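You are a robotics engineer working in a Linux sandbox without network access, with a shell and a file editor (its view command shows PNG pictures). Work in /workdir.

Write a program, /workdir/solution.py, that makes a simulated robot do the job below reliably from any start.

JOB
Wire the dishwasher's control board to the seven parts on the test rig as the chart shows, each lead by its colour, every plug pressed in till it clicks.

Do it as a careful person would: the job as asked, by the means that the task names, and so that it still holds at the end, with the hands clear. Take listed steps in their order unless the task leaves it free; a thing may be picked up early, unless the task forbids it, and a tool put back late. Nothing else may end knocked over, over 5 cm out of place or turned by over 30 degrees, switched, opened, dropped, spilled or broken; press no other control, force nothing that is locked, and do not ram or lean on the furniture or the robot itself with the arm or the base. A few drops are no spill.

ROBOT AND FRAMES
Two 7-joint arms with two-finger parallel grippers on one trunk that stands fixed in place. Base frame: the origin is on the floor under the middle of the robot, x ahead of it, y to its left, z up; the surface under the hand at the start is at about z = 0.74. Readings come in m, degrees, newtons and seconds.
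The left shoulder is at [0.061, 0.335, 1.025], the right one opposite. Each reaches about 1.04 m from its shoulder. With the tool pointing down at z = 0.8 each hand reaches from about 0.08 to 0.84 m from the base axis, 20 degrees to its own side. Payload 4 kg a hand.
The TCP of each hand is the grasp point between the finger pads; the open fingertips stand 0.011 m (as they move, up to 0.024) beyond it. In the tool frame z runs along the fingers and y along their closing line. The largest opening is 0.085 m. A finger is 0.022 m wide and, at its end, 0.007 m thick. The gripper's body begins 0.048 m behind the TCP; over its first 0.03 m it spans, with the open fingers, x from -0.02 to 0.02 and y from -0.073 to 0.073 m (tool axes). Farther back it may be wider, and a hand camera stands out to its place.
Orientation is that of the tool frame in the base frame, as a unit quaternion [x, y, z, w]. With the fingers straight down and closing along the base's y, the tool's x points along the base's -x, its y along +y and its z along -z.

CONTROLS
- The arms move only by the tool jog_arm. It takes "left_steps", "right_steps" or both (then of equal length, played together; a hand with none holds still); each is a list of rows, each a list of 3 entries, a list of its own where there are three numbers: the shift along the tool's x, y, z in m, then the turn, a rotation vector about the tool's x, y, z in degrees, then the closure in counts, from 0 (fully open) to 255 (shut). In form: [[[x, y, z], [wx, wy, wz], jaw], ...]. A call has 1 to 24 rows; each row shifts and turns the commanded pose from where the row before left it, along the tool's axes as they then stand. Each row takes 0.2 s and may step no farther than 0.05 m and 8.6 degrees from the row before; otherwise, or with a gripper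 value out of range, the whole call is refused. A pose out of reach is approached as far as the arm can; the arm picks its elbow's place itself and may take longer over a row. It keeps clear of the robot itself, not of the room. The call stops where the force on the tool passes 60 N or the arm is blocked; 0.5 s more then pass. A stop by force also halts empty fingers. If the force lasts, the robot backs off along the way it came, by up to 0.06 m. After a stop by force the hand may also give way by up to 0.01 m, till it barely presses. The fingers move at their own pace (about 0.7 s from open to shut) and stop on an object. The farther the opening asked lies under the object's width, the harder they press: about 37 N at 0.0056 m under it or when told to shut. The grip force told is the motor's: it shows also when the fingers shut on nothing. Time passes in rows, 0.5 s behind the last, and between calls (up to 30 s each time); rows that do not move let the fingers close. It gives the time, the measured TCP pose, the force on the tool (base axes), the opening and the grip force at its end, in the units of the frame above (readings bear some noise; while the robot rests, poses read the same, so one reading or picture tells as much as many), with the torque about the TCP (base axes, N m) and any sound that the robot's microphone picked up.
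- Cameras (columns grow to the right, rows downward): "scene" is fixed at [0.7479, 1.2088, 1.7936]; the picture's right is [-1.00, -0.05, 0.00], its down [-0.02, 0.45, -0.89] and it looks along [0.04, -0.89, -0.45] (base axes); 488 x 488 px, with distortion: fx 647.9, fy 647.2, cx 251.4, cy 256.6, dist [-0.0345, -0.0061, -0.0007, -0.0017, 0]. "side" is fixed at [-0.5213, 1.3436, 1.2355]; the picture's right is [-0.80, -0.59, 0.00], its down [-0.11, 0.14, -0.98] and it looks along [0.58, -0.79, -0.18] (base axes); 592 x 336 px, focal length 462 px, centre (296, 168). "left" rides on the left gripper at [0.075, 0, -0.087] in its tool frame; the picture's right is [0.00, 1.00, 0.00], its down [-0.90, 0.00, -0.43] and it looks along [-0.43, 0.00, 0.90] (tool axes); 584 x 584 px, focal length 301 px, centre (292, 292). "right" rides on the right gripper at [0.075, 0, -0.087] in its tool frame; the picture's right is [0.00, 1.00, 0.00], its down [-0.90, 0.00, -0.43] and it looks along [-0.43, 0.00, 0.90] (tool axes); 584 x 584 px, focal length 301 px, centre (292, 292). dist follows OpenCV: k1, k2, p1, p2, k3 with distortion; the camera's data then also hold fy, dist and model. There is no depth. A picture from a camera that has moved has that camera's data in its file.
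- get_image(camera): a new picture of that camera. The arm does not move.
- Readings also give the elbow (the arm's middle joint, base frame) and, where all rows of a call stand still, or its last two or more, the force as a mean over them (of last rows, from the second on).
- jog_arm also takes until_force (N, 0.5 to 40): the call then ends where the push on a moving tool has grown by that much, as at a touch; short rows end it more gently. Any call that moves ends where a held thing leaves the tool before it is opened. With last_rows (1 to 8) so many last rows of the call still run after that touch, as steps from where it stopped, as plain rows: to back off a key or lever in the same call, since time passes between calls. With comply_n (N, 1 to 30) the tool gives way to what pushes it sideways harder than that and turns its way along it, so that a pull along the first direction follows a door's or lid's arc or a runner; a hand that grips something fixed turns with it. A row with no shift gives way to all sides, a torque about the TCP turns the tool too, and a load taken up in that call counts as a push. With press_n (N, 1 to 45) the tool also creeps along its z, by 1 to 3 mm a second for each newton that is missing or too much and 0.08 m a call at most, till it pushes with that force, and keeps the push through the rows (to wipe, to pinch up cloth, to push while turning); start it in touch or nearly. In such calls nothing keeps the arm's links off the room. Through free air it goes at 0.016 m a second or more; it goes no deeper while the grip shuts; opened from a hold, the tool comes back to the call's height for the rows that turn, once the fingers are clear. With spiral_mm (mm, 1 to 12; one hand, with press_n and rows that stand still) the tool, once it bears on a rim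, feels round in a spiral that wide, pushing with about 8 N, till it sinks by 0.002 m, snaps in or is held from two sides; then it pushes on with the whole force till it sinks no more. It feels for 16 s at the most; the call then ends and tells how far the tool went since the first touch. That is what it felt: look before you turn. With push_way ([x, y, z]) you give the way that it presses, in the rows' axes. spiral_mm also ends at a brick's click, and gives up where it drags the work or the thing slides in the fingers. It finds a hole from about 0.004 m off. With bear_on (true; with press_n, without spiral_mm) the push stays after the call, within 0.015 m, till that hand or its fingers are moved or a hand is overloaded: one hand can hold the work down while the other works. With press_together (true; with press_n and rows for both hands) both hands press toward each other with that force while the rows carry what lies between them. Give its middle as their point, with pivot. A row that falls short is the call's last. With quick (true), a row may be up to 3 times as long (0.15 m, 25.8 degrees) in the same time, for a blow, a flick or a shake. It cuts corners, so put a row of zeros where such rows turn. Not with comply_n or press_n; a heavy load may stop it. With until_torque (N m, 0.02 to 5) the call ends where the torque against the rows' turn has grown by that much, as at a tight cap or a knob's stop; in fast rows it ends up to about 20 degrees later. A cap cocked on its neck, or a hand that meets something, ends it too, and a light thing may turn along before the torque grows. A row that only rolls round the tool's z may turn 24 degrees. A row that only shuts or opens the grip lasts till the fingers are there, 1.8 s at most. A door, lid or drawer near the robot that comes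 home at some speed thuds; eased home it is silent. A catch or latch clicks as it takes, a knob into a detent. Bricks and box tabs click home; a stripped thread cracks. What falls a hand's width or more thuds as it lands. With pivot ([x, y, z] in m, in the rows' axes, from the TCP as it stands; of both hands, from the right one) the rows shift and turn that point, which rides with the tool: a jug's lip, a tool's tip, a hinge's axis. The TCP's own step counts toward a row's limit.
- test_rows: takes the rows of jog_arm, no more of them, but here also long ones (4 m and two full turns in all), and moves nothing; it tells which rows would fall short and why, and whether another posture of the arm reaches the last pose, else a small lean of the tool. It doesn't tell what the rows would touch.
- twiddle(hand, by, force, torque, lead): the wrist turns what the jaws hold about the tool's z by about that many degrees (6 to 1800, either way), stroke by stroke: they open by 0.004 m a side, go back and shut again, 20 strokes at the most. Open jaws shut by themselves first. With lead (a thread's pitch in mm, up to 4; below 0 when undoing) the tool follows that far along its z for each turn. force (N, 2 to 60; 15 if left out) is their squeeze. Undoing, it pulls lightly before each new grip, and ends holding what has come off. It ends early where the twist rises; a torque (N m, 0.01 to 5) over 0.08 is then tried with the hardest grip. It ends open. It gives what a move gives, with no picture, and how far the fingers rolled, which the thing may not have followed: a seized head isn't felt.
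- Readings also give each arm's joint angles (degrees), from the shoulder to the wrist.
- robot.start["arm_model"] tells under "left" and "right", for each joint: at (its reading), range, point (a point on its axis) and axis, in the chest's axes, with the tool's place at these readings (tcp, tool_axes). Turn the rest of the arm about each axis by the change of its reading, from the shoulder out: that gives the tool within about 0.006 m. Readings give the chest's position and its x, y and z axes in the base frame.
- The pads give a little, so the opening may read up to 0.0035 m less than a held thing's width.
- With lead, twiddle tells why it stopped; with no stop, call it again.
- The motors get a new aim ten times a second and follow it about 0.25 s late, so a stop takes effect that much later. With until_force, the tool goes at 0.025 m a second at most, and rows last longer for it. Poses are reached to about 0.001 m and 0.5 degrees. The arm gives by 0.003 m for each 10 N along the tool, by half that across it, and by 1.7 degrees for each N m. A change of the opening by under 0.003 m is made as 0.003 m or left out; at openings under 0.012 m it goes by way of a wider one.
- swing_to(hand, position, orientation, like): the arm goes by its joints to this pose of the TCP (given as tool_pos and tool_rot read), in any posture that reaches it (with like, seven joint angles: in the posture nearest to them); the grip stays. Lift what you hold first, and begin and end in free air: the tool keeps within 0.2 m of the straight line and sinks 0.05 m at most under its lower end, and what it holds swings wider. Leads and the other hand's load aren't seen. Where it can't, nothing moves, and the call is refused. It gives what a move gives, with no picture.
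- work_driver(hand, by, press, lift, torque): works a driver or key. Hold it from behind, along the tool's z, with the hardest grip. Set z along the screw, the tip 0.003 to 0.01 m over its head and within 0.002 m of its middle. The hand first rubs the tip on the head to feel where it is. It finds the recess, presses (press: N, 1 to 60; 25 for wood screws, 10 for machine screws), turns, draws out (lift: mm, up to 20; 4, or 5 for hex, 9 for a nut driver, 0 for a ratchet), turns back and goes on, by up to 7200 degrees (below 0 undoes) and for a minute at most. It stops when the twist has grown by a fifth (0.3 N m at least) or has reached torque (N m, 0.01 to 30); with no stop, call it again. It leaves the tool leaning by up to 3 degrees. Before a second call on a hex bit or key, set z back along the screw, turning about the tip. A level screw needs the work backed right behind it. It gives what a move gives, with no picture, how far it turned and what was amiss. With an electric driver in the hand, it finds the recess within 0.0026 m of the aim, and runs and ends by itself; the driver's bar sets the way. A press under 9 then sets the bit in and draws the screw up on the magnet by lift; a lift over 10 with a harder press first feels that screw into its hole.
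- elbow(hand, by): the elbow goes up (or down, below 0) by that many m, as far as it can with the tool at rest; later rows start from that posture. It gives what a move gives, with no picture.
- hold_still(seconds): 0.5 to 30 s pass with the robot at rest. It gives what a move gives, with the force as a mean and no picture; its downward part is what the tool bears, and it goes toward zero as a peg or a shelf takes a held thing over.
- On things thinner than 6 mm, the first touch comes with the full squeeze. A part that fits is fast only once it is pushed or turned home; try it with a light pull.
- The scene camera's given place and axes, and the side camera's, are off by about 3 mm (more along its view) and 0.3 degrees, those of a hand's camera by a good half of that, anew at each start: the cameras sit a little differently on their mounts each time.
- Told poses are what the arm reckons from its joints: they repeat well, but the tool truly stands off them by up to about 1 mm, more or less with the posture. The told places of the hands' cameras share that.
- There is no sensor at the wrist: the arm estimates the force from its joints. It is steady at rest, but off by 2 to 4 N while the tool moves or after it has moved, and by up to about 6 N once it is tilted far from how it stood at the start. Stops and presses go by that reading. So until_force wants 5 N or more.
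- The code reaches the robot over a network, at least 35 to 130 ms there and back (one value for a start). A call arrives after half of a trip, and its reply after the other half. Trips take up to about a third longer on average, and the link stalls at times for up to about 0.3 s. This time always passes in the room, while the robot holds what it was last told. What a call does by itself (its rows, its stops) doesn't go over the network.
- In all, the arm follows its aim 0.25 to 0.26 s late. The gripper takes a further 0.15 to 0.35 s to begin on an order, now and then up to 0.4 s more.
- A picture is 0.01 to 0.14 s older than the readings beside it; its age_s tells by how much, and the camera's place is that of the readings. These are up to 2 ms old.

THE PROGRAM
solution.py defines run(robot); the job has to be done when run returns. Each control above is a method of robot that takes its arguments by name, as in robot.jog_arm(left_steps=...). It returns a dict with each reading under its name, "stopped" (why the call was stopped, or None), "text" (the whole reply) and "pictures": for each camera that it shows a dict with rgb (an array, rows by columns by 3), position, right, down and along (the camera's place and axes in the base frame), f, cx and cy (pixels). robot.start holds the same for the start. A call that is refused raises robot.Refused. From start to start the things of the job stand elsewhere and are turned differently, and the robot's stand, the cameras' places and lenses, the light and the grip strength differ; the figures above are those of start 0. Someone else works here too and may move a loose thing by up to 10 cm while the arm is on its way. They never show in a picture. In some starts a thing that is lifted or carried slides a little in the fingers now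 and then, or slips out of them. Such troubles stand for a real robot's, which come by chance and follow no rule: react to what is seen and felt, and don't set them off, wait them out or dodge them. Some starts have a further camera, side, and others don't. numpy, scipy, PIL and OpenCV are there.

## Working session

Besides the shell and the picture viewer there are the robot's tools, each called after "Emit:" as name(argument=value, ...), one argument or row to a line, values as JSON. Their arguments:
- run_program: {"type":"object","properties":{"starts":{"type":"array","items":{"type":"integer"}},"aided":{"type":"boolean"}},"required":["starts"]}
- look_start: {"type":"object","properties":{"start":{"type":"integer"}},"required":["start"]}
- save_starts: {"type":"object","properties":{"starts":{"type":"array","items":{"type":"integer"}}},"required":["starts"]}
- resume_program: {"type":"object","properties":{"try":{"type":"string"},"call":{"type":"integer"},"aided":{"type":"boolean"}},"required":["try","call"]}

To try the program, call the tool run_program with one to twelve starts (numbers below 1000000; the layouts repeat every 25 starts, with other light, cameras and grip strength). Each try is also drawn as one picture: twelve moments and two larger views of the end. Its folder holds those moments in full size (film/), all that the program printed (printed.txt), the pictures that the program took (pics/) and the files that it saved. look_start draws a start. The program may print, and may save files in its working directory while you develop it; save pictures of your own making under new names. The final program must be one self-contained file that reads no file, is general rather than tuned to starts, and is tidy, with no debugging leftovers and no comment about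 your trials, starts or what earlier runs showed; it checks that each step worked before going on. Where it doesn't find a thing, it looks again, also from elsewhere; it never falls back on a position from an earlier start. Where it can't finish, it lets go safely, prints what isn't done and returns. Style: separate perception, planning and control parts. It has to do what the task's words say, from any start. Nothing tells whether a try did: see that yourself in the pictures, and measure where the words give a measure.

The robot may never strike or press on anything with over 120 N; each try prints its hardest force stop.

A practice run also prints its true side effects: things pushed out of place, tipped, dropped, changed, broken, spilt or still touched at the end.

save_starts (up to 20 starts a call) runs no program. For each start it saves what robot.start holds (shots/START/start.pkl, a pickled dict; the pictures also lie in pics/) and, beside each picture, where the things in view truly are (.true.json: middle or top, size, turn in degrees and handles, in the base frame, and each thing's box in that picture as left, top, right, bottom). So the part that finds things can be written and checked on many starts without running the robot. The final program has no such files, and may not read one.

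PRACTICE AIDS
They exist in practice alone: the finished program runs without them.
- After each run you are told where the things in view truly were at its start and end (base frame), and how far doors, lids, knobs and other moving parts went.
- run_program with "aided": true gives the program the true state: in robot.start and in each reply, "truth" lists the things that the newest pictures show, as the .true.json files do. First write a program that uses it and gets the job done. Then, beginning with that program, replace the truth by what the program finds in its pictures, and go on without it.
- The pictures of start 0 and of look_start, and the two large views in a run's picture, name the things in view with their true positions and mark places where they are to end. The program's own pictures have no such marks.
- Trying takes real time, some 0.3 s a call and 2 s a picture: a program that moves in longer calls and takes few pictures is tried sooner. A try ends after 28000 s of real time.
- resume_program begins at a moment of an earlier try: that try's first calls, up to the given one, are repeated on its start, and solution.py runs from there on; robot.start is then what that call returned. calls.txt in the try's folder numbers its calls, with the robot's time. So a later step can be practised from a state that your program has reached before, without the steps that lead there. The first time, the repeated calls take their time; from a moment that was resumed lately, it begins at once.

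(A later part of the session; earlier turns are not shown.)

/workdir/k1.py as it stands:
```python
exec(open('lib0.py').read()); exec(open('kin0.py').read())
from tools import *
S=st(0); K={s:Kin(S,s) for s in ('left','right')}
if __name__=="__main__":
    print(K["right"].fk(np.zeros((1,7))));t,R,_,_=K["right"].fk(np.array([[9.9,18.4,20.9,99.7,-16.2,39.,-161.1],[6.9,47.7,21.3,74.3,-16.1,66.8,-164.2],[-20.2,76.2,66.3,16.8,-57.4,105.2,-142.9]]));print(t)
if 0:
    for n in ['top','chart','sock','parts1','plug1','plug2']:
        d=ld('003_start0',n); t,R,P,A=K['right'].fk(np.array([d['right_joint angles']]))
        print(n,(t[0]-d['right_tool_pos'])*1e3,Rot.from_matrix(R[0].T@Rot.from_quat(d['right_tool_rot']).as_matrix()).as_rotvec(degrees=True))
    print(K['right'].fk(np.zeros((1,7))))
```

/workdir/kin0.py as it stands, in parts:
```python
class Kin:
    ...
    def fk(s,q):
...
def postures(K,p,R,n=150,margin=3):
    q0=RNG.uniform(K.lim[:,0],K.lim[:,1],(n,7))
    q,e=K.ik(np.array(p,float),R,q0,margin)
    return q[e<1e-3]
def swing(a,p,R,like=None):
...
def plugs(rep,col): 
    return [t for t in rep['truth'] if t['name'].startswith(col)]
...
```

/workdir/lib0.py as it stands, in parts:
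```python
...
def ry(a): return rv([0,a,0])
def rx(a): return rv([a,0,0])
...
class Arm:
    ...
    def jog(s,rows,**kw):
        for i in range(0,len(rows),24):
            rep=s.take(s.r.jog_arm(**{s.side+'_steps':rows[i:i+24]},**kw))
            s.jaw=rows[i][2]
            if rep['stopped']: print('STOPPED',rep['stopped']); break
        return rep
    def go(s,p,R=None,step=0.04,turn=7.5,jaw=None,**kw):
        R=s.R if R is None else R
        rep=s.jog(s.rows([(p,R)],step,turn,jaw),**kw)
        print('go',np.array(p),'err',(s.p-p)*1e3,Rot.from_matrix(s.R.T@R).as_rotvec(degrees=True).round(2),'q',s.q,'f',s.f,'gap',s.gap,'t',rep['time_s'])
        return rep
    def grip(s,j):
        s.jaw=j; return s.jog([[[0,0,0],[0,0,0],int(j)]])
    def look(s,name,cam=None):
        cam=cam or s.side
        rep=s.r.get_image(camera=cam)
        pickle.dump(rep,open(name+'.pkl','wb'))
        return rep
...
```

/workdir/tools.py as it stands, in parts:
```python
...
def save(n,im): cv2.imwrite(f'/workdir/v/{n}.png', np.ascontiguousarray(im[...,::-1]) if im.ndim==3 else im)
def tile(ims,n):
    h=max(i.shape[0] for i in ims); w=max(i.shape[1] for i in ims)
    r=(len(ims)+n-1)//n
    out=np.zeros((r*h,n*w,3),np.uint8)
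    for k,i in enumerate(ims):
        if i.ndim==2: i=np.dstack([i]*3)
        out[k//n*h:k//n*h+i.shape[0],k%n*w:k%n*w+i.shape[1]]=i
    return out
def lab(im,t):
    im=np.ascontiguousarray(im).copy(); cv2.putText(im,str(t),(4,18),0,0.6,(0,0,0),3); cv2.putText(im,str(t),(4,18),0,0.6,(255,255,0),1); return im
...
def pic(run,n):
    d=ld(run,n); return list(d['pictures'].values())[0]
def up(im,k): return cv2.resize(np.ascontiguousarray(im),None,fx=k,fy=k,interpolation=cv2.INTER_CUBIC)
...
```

View /workdir/v/a.png

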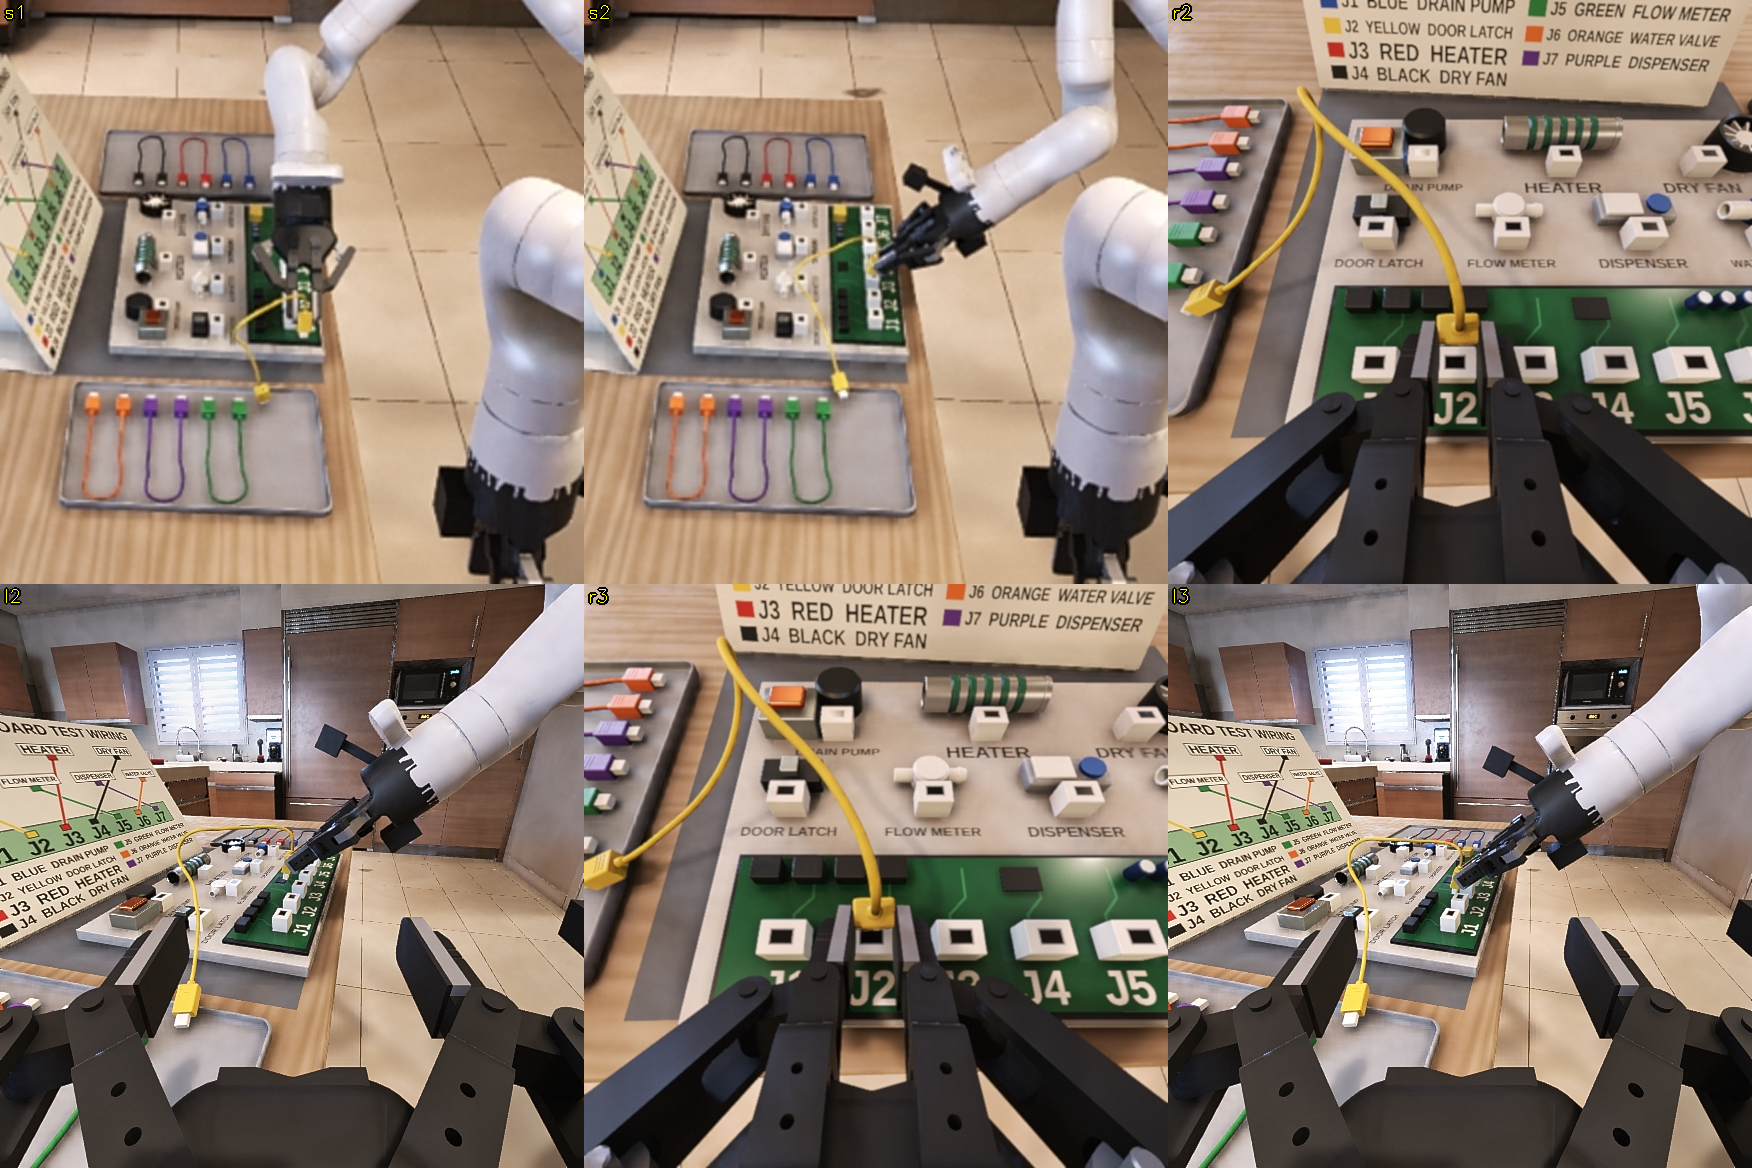

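```bash
cd /workdir; cat > e4.py <<'E'
def snd(rep): return [l for l in rep['text'].split('\n') if not l.startswith(('left','right_','chest','time_s','right joints'))]
def run(robot):
    print(robot.start.keys())
    robot.start=robot.hold_still(seconds=0.5)
    a=Arm(robot,'right'); l=Arm(robot,'left')
    s=np.array([0.5775,-0.295,0.780])
    def tp():
        t=[x for x in plugs(robot.get_image(camera='scene'),'yellow harness plug')][0]; print('   ',t['centre'],t['tilt'],t['yaw'],t['foot_top_z']); return np.array(t['centre'])
    c=tp()
    Q=ry(12); R=Q@a.R
    a.go(c+Q@(a.p-c)+[0,0,0.005],R); c=tp()
    a.go(a.p+[*(s-c)[:2],0],R); c=tp(); a.look('r0'); l.look('l0')
    p0=a.p.copy()
    r=a.go(a.p-[0,0,0.025],R,step=0.001,until_force=7); print(snd(r)); tp(); a.look('r1'); l.look('l1')
    z=[[0,0,0],[0,0,0],255]
    for f in (8,12,18,25,35):
        r=a.jog([z]*5,press_n=f,push_way=(-a.R.T@Z).tolist()); print(f,a.p-p0,a.f,snd(r)); tp()
    a.look('r2'); l.look('l2')
    a.go(a.p+[0,0,0.006],a.R,step=0.002); tp()
    a.grip(160); a.go(a.p-a.R[:,2]*0.05); tp(); a.look('r3'); l.look('l3')
E
cat lib0.py kin0.py e4.py > solution.py
```

```text
(no output)
```

Emit:
resume_program(
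  try="005_start0",
  call=16,
  aided=true,
)

```text
start 0: the program ran to its end; ended at 59 s after 31 calls; force stops 0; side effects: none; picture: runs/006_start0/film.png
truly, at the start (base frame, m): yellow harness lead middle [0.6, 0.013, 0.747]; yellow harness plug middle [0.581, -0.083, 0.75], turned -99.0 degrees; yellow harness plug middle [0.619, -0.083, 0.75], turned -88.0 degrees; blue harness lead middle [0.635, -0.754, 0.747]; blue harness plug middle [0.616, -0.658, 0.75], turned -90.0 degrees; blue harness plug middle [0.654, -0.658, 0.75], turned -92.0 degrees; green harness lead middle [0.672, 0.012, 0.747]; green harness plug middle [0.653, -0.084, 0.75], turned -93.0 degrees; green harness plug middle [0.691, -0.084, 0.75], turned -96.0 degrees; red harness lead middle [0.707, -0.753, 0.747]; red harness plug middle [0.688, -0.658, 0.75], turned -88.0 degrees; red harness plug middle [0.726, -0.658, 0.75], turned -87.0 degrees; purple harness lead middle [0.744, 0.012, 0.747]; purple harness plug middle [0.725, -0.084, 0.75], turned -99.0 degrees; purple harness plug middle [0.763, -0.084, 0.75], turned -88.0 degrees; black harness lead middle [0.779, -0.754, 0.747]
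truly, at the end (base frame, m): yellow harness lead middle [0.649, -0.278, 0.801]; yellow harness plug middle [0.577, -0.295, 0.788], turned 180.0 degrees; yellow harness plug middle [0.632, -0.174, 0.75], turned -170.0 degrees; blue harness lead middle [0.635, -0.754, 0.747]; blue harness plug middle [0.616, -0.658, 0.75], turned -90.0 degrees; blue harness plug middle [0.654, -0.658, 0.75], turned -92.0 degrees; green harness lead middle [0.672, 0.012, 0.747]; green harness plug middle [0.653, -0.084, 0.75], turned -31.0 degrees; green harness plug middle [0.691, -0.084, 0.75], turned -31.0 degrees; red harness lead middle [0.707, -0.753, 0.747]; red harness plug middle [0.688, -0.658, 0.75], turned -88.0 degrees; red harness plug middle [0.726, -0.658, 0.75], turned -87.0 degrees; purple harness lead middle [0.744, 0.012, 0.747]; purple harness plug middle [0.725, -0.084, 0.75], turned -29.0 degrees; purple harness plug middle [0.763, -0.084, 0.75], turned -26.0 degrees; black harness lead middle [0.779, -0.754, 0.747]
dict_keys(['stopped', 'text', 'time_s', 'left_tool_pos', 'left_tool_rot', 'left_wrist_force', 'left_wrist_torque', 'left_finger_gap', 'left_gripper_force', 'left_joint angles', 'left_elbow', 'right_tool_pos', 'right_tool_rot', 'right_wrist_force', 'right_wrist_torque', 'right_finger_gap', 'right_gripper_force', 'right_joint angles', 'right_elbow', 'chest position', 'chest axes', 'taken', 'truth', 'pictures', 'arm_model'])
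    [0.581, -0.296, 0.801] 12 -179.0 [0.784, 0.819]
go [ 0.5632 -0.2946  0.829 ] err [-0.2939  0.1    -0.1048] [ 0.12  0.25 -0.39] q [-18.8  39.7 -36.1 130.2 -47.1 -34.8  46.4] f [2.2 1.1 1.3] gap 0.0173 t 42.0
    [0.582, -0.296, 0.806] 2 -179.0 [0.79, 0.823]
go [ 0.5584 -0.2935  0.8289] err [ 0.  -0.7  0.1] [-0.17  0.13  0.11] q [-19.2  39.6 -36.5 131.1 -46.  -35.3  45.8] f [2.6 0.6 1.2] gap 0.0173 t 42.8
    [0.577, -0.295, 0.806] 2 -179.0 [0.79, 0.823]
STOPPED stopped in row 17 (right hand): the force on the tool changed by as much as was asked; the commanded pose now lies on the row's line, as far along as the tool got
go [ 0.5584 -0.2942  0.804 ] err [-0.1  0.3 13.8] [ 0.   -0.48  0.29] q [-18.7  42.1 -36.5 131.7 -43.4 -38.6  43.6] f [2.1 0.3 2.3] gap 0.0173 t 46.9
["stopped in row 17 (right hand): the force on the tool changed by as much as was asked; the commanded pose now lies on the row's line, as far along as the tool got"]
    [0.577, -0.295, 0.795] 2 -179.0 [0.778, 0.812]
8 [-0.0002  0.0003 -0.0113] [ 0.5 -0.1  7.5] []
    [0.577, -0.295, 0.795] 2 -179.0 [0.778, 0.812]
12 [-0.0004  0.0002 -0.0116] [-0.8 -0.1 11.4] []
    [0.577, -0.295, 0.795] 2 -179.0 [0.778, 0.812]
18 [ 0.      0.0005 -0.0139] [-1.9  0.  17.3] []
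    [0.577, -0.295, 0.793] 1 -180.0 [0.776, 0.81]
25 [-0.0002  0.0008 -0.0189] [-5.   1.  24.9] ['heard: snap']
    [0.577, -0.295, 0.788] 2 180.0 [0.772, 0.805]
35 [-0.0005  0.0008 -0.0192] [-9.8  0.  35.7] []
    [0.577, -0.295, 0.788] 1 180.0 [0.772, 0.805]
go [ 0.5579 -0.2934  0.8158] err [ 0.3  0.  -5.8] [-0.11  0.51 -0.03] q [-18.5  44.7 -36.6 133.  -39.5 -42.9  40.6] f [-5.4  0.9 25.2] gap 0.0168 t 56.5
    [0.577, -0.295, 0.788] 1 180.0 [0.772, 0.805]
go [ 0.5261 -0.2925  0.8483] err [  0.7486   0.0093 -10.1654] [ 0.15  1.34 -0.06] q [-18.4  36.7 -37.  136.7 -44.1 -38.   40.9] f [2.2 2.2 0.5] gap 0.0319 t 59.1
    [0.577, -0.295, 0.788] 1 180.0 [0.772, 0.805]
```

```bash
cd /workdir; ls runs; cat runs/006*/printed.txt | cut -c1-330
```

```text
003_start0
004_start0
005_start0
006_start0
dict_keys(['stopped', 'text', 'time_s', 'left_tool_pos', 'left_tool_rot', 'left_wrist_force', 'left_wrist_torque', 'left_finger_gap', 'left_gripper_force', 'left_joint angles', 'left_elbow', 'right_tool_pos', 'right_tool_rot', 'right_wrist_force', 'right_wrist_torque', 'right_finger_gap', 'right_gripper_force', 'right_joint angl
    [0.581, -0.296, 0.801] 12 -179.0 [0.784, 0.819]
go [ 0.5632 -0.2946  0.829 ] err [-0.2939  0.1    -0.1048] [ 0.12  0.25 -0.39] q [-18.8  39.7 -36.1 130.2 -47.1 -34.8  46.4] f [2.2 1.1 1.3] gap 0.0173 t 42.0
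    [0.582, -0.296, 0.806] 2 -179.0 [0.79, 0.823]
go [ 0.5584 -0.2935  0.8289] err [ 0.  -0.7  0.1] [-0.17  0.13  0.11] q [-19.2  39.6 -36.5 131.1 -46.  -35.3  45.8] f [2.6 0.6 1.2] gap 0.0173 t 42.8
    [0.577, -0.295, 0.806] 2 -179.0 [0.79, 0.823]
STOPPED stopped in row 17 (right hand): the force on the tool changed by as much as was asked; the commanded pose now lies on the row's line, as far along as the tool got
go [ 0.5584 -0.2942  0.804 ] err [-0.1  0.3 13.8] [ 0.   -0.48  0.29] q [-18.7  42.1 -36.5 131.7 -43.4 -38.6  43.6] f [2.1 0.3 2.3] gap 0.0173 t 46.9
["stopped in row 17 (right hand): the force on the tool changed by as much as was asked; the commanded pose now lies on the row's line, as far along as the tool got"]
    [0.577, -0.295, 0.795] 2 -179.0 [0.778, 0.812]
8 [-0.0002  0.0003 -0.0113] [ 0.5 -0.1  7.5] []
    [0.577, -0.295, 0.795] 2 -179.0 [0.778, 0.812]
12 [-0.0004  0.0002 -0.0116] [-0.8 -0.1 11.4] []
    [0.577, -0.295, 0.795] 2 -179.0 [0.778, 0.812]
18 [ 0.      0.0005 -0.0139] [-1.9  0.  17.3] []
    [0.577, -0.295, 0.793] 1 -180.0 [0.776, 0.81]
25 [-0.0002  0.0008 -0.0189] [-5.   1.  24.9] ['heard: snap']
    [0.577, -0.295, 0.788] 2 180.0 [0.772, 0.805]
35 [-0.0005  0.0008 -0.0192] [-9.8  0.  35.7] []
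    [0.577, -0.295, 0.788] 1 180.0 [0.772, 0.805]
go [ 0.5579 -0.2934  0.8158] err [ 0.3  0.  -5.8] [-0.11  0.51 -0.03] q [-18.5  44.7 -36.6 133.  -39.5 -42.9  40.6] f [-5.4  0.9 25.2] gap 0.0168 t 56.5
    [0.577, -0.295, 0.788] 1 180.0 [0.772, 0.805]
go [ 0.5261 -0.2925  0.8483] err [  0.7486   0.0093 -10.1654] [ 0.15  1.34 -0.06] q [-18.4  36.7 -37.  136.7 -44.1 -38.   40.9] f [2.2 2.2 0.5] gap 0.0319 t 59.1
    [0.577, -0.295, 0.788] 1 180.0 [0.772, 0.805]
```

```bash
cd /workdir; python3 -c "
from tools import *
r='006_start0'
f=lambda n: lab(pic(r,n)['rgb'],n)
g=lambda n: lab(up(pic(r,n)['rgb'][180:375,200:395],3),n)
h=lambda n: lab(up(pic(r,n)['rgb'][260:406,219:365],4),n)
save('a',tile([h('r0'),h('r2'),f('r3'),g('l0'),g('l2'),f('l3')],3))
"
```

```text
(no output)
```

View /workdir/v/a.png

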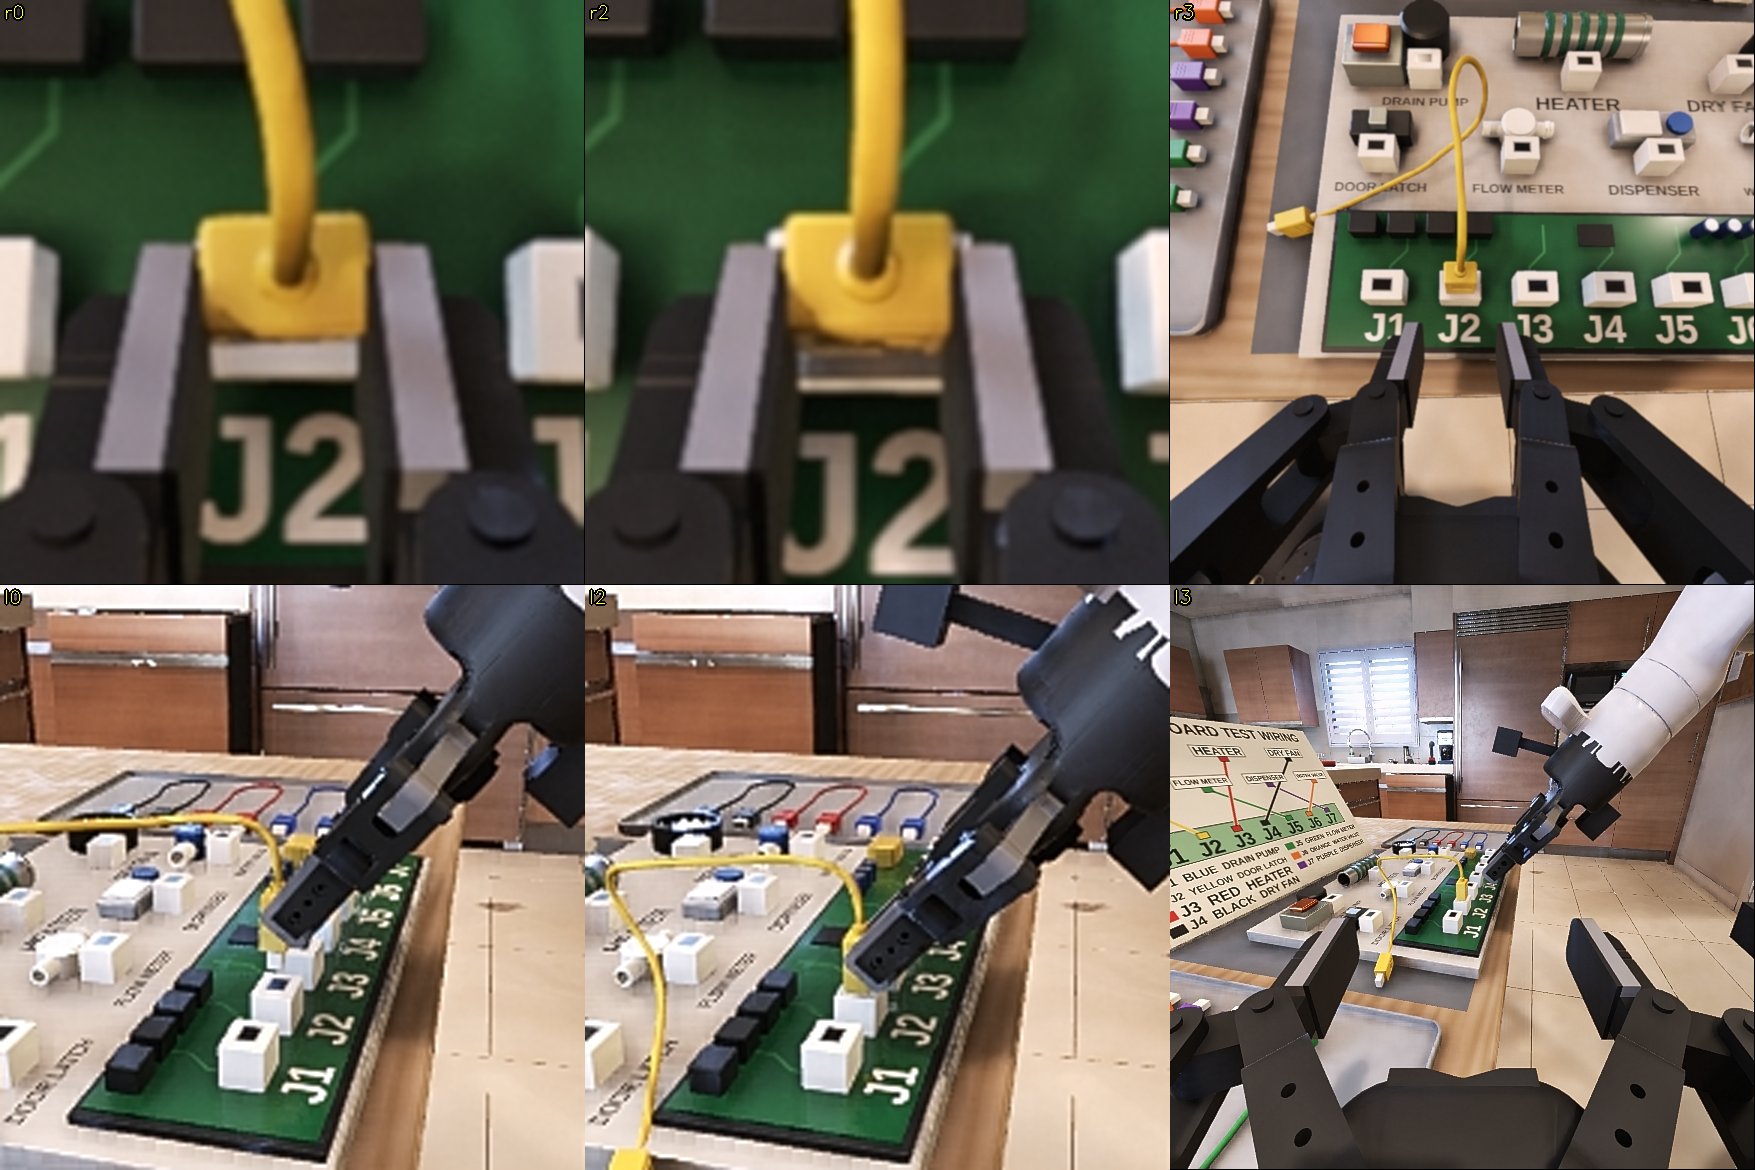

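```bash
cd /workdir; cat >> kin0.py <<'E'
PINS=rx(180)
def leftR(P,psi):
    t,w,n=P.T; s,c=np.sin(np.radians(psi)),np.cos(np.radians(psi))
    z=c*w-s*n; x=-c*n-s*w
    return np.array([x,np.cross(z,x),z]).T
E
cat > k3.py <<'E'
from k1 import *
def show(side,name,p,R):
    k=K[side]; q=postures(k,np.array(p),R,400)
    if not len(q): print(name,'none'); return
    P=k.fk(q)[2]; m=np.minimum(q-k.lim[:,0],k.lim[:,1]-q).min(1)
    ok=(q[:,1]>0)&(q[:,5]>0)&(np.abs(q[:,2])<110)
    q,P,m=q[ok],P[ok],m[ok]
    o=np.argsort(q[:,2]); o=o[np.linspace(0,len(o)-1,5).astype(int)] if len(o) else []
    print(name,p)
    for i in o: print('    ',q[i].round().astype(int),int(m[i]),P[i,3].round(2))
P1=ry(30)@PINS
print(P1[:,2])
show('left','regrasp',[0.58,-0.15,1.1],leftR(P1,25))
show('left','catch',[0.62,-0.15,0.88],leftR(PINS,0))
show('left','far',[0.58,-0.40,0.9],leftR(PINS,0))
show('right','t90',[0.58,-0.17,1.12],P1@ry(90))
show('right','t33',[0.58,-0.17,1.12],P1@ry(33))
show('right','J4',[0.56,-0.38,0.81],PINS@ry(33))
show('right','heater',[0.74,-0.38,0.81],PINS@ry(33))
E
python3 k3.py
```

```text
[-0.5   -0.    -0.866]
regrasp [0.58, -0.15, 1.1]
     [ -11  112 -110   95  -56    1  135] 14 [0.44 0.42 0.87]
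     [  -8   73  -57   95 -107   54  148] 27 [0.46 0.39 1.15]
     [  20   56   -5   96 -129   91  127] 26 [0.39 0.21 1.26]
     [ 63  83  76  98 168 114  64] 3 [ 0.26 -0.04  1.07]
     [ 63 105 104  98 141 100  37] 16 [ 0.25 -0.03  0.91]
catch [0.62, -0.15, 0.88]
     [ -10  116 -108   69   38   37   81] 9 [0.43 0.41 0.84]
     [-11  99 -75  69 -23  34 121] 27 [0.47 0.42 0.97]
     [  6  77 -22  70 -87  66 148] 27 [0.47 0.29 1.12]
     [  44   89   62   72 -158  112  119] 4 [0.37 0.04 1.02]
     [ 47 116 110  72 146 107  81] 9 [0.32 0.06 0.84]
far [0.58, -0.4, 0.9]
     [  22  108 -109   44   24   27   92] 17 [0.44 0.19 0.9 ]
     [ 22  95 -70  44 -44  31 127] 30 [0.45 0.18 0.99]
     [ 28  86 -37  44 -84  44 137] 37 [0.43 0.14 1.06]
     [  57   91   64   47 -167   77  110] 8 [ 0.29 -0.02  1.01]
     [ 60 103  98  47 164  76  93] 11 [ 0.28 -0.02  0.92]
t90 [0.58, -0.17, 1.12]
     [ -24   54 -109  117  109   96  -95] 20 [ 0.36 -0.48  1.28]
     [   5    6  -30  117   88   31 -104] 27 [ 0.1  -0.33  1.44]
     [  72    5   43  119   85   23 -103] 25 [ 0.08 -0.3   1.44]
     [105  19  92 120  19   4 -42] 25 [ 0.03 -0.19  1.42]
     [100  39 107 120 -84  26  54] 25 [ 0.03 -0.06  1.35]
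t33 [0.58, -0.17, 1.12]
     [ -8  52 -94  49  64 114 -49] 3 [ 0.38 -0.39  1.29]
     [ -5  41 -61  49  38 102 -38] 14 [ 0.33 -0.36  1.35]
     [  9  32 -20  50  12  96 -24] 21 [ 0.28 -0.3   1.38]
     [ 44  39  66  52 -37 103   5] 14 [ 0.26 -0.15  1.35]
     [ 47  50  96  53 -59 114  15] 3 [ 0.29 -0.1   1.29]
J4 [0.56, -0.38, 0.81]
     [ -50  102 -110  126  121  101  -64] 15 [ 0.31 -0.66  0.94]
     [-46  51 -56 126 120  36 -99] 18 [ 0.28 -0.57  1.29]
     [ -31   40  -31  127  141   20 -127] 18 [ 0.28 -0.47  1.35]
     [  18   39   37  129 -123   31  124] 16 [ 0.32 -0.25  1.35]
     [  38   96  110  129 -117  107   80] 10 [ 0.4  -0.08  0.97]
heater [0.74, -0.38, 0.81]
     [ -38  100 -110   91  125   87  -45] 26 [ 0.38 -0.6   0.96]
     [-13  48 -12  92  34   9 -24] 53 [ 0.36 -0.41  1.3 ]
     [ -5  47   2  92 -29   9  33] 52 [ 0.37 -0.36  1.31]
     [ 12  50  30  93 -79  24  71] 52 [ 0.38 -0.27  1.29]
     [  33   93  104   94 -120   87   57] 29 [ 0.42 -0.11  1.  ]
```

```bash
cd /workdir; cat >> kin0.py <<'E'
TIP=0.0245
def snd(rep): return [l for l in rep['text'].split('\n') if not l.startswith(('left_','right_','chest','time_s','right joints','left joints'))]
def rightG(F,P,th):
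    R=P@ry(th); s=np.sin(np.radians(th))
    T=F-P[:,2]*(0.0025+0.011*s)+P[:,0]*0.004*max(0,(th-33)/57)
    return T-TIP*R[:,2],R
def leftG(F,P,psi):
    R=leftR(P,psi); c=F+P[:,2]*0.0015+P[:,1]*(0.008-0.003*psi/20)
    return c-0.011*R[:,0]-TIP*R[:,2],R
def near(a,p,R,ref):
    K=Kin(a.r.start,a.side); q=postures(K,p,R,300,8)
    w=np.array([0.3,0.3,1.5,0.1,0.3,0.3,0.3])
    return q[np.argmin((np.abs(q-ref)*w).sum(1))]
E
cat > e5.py <<'E'
def run(robot):
    a=Arm(robot,'right'); l=Arm(robot,'left')
    def tp(r):
        print('   ',[(t['centre'],t['tilt'],t['yaw']) for t in plugs(r,'yellow harness plug')],snd(r))
    t=plugs(robot.start,'yellow harness plug')[0]
    yaw=np.radians(t['yaw']); n=np.array([np.cos(yaw),np.sin(yaw),0])
    F=np.array(t['centre'])+n*0.0075; P=np.array([-Z,np.cross(n,-Z),n]).T
    p,R=rightG(F,P,90)
    swing(a,p+[0,0,0.1],R,near(a,p+[0,0,0.1],R,[0,60,-50,60,40,90,50])); a.grip(160); a.look('r0')
    a.go(p+[0,0,0.005],R)
    a.go(p-[0,0,0.004],R,step=0.001,until_force=6); print(a.p)
    a.go(a.p+[0,0,0.0015],R); a.grip(255); print(a.p,a.f); a.look('r1')
    Fh=a.R.T@(F-a.p); print(Fh)
    P1=ry(30)@PINS; F1=np.array([0.58,-0.15,1.10])
    R1=P1@ry(90)
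    a.go(a.p+[0,0,0.12],R)
    a.go(F1-R1@Fh,R1); tp(a.look('r2'))
    pl,Rl=leftG(F1,P1,20)
    q=near(l,pl-0.07*Rl[:,2],Rl,[-8,73,-57,95,-107,54,148])
    swing(l,pl-0.07*Rl[:,2],Rl,q); l.grip(190); l.look('l0')
    print(snd(l.go(pl-0.02*Rl[:,2],Rl))); l.look('l1')
    print(snd(l.go(pl,Rl,step=0.005))); l.look('l2'); a.look('r3'); a.look('s0','scene')
    r=l.grip(255); print(l.gap,l.f,r['right_wrist_force'],snd(r))
    a.grip(160); tp(l.look('l3'))
    for th in (70,50,33):
        print(snd(a.go(*rightG(F1,P1,th))))
    a.look('r4'); l.look('l4'); a.look('s1','scene')
    r=a.grip(255); print(a.gap,a.f,r['left_wrist_force'],snd(r))
    l.grip(190); l.go(pl-0.08*Rl[:,2],Rl); tp(a.look('r5')); l.look('l5')
    a.go(*rightG(np.array([0.6,-0.2,1.12]),PINS,33))
    l.go([0.6,-0.08,0.88],leftR(PINS,0))
    for i in range(6):
        tp(l.look('b%d'%i)); robot.hold_still(seconds=0.5)
    a.look('s2','scene'); a.look('r6')
E
cat lib0.py kin0.py e5.py > solution.py
```

```text
(no output)
```

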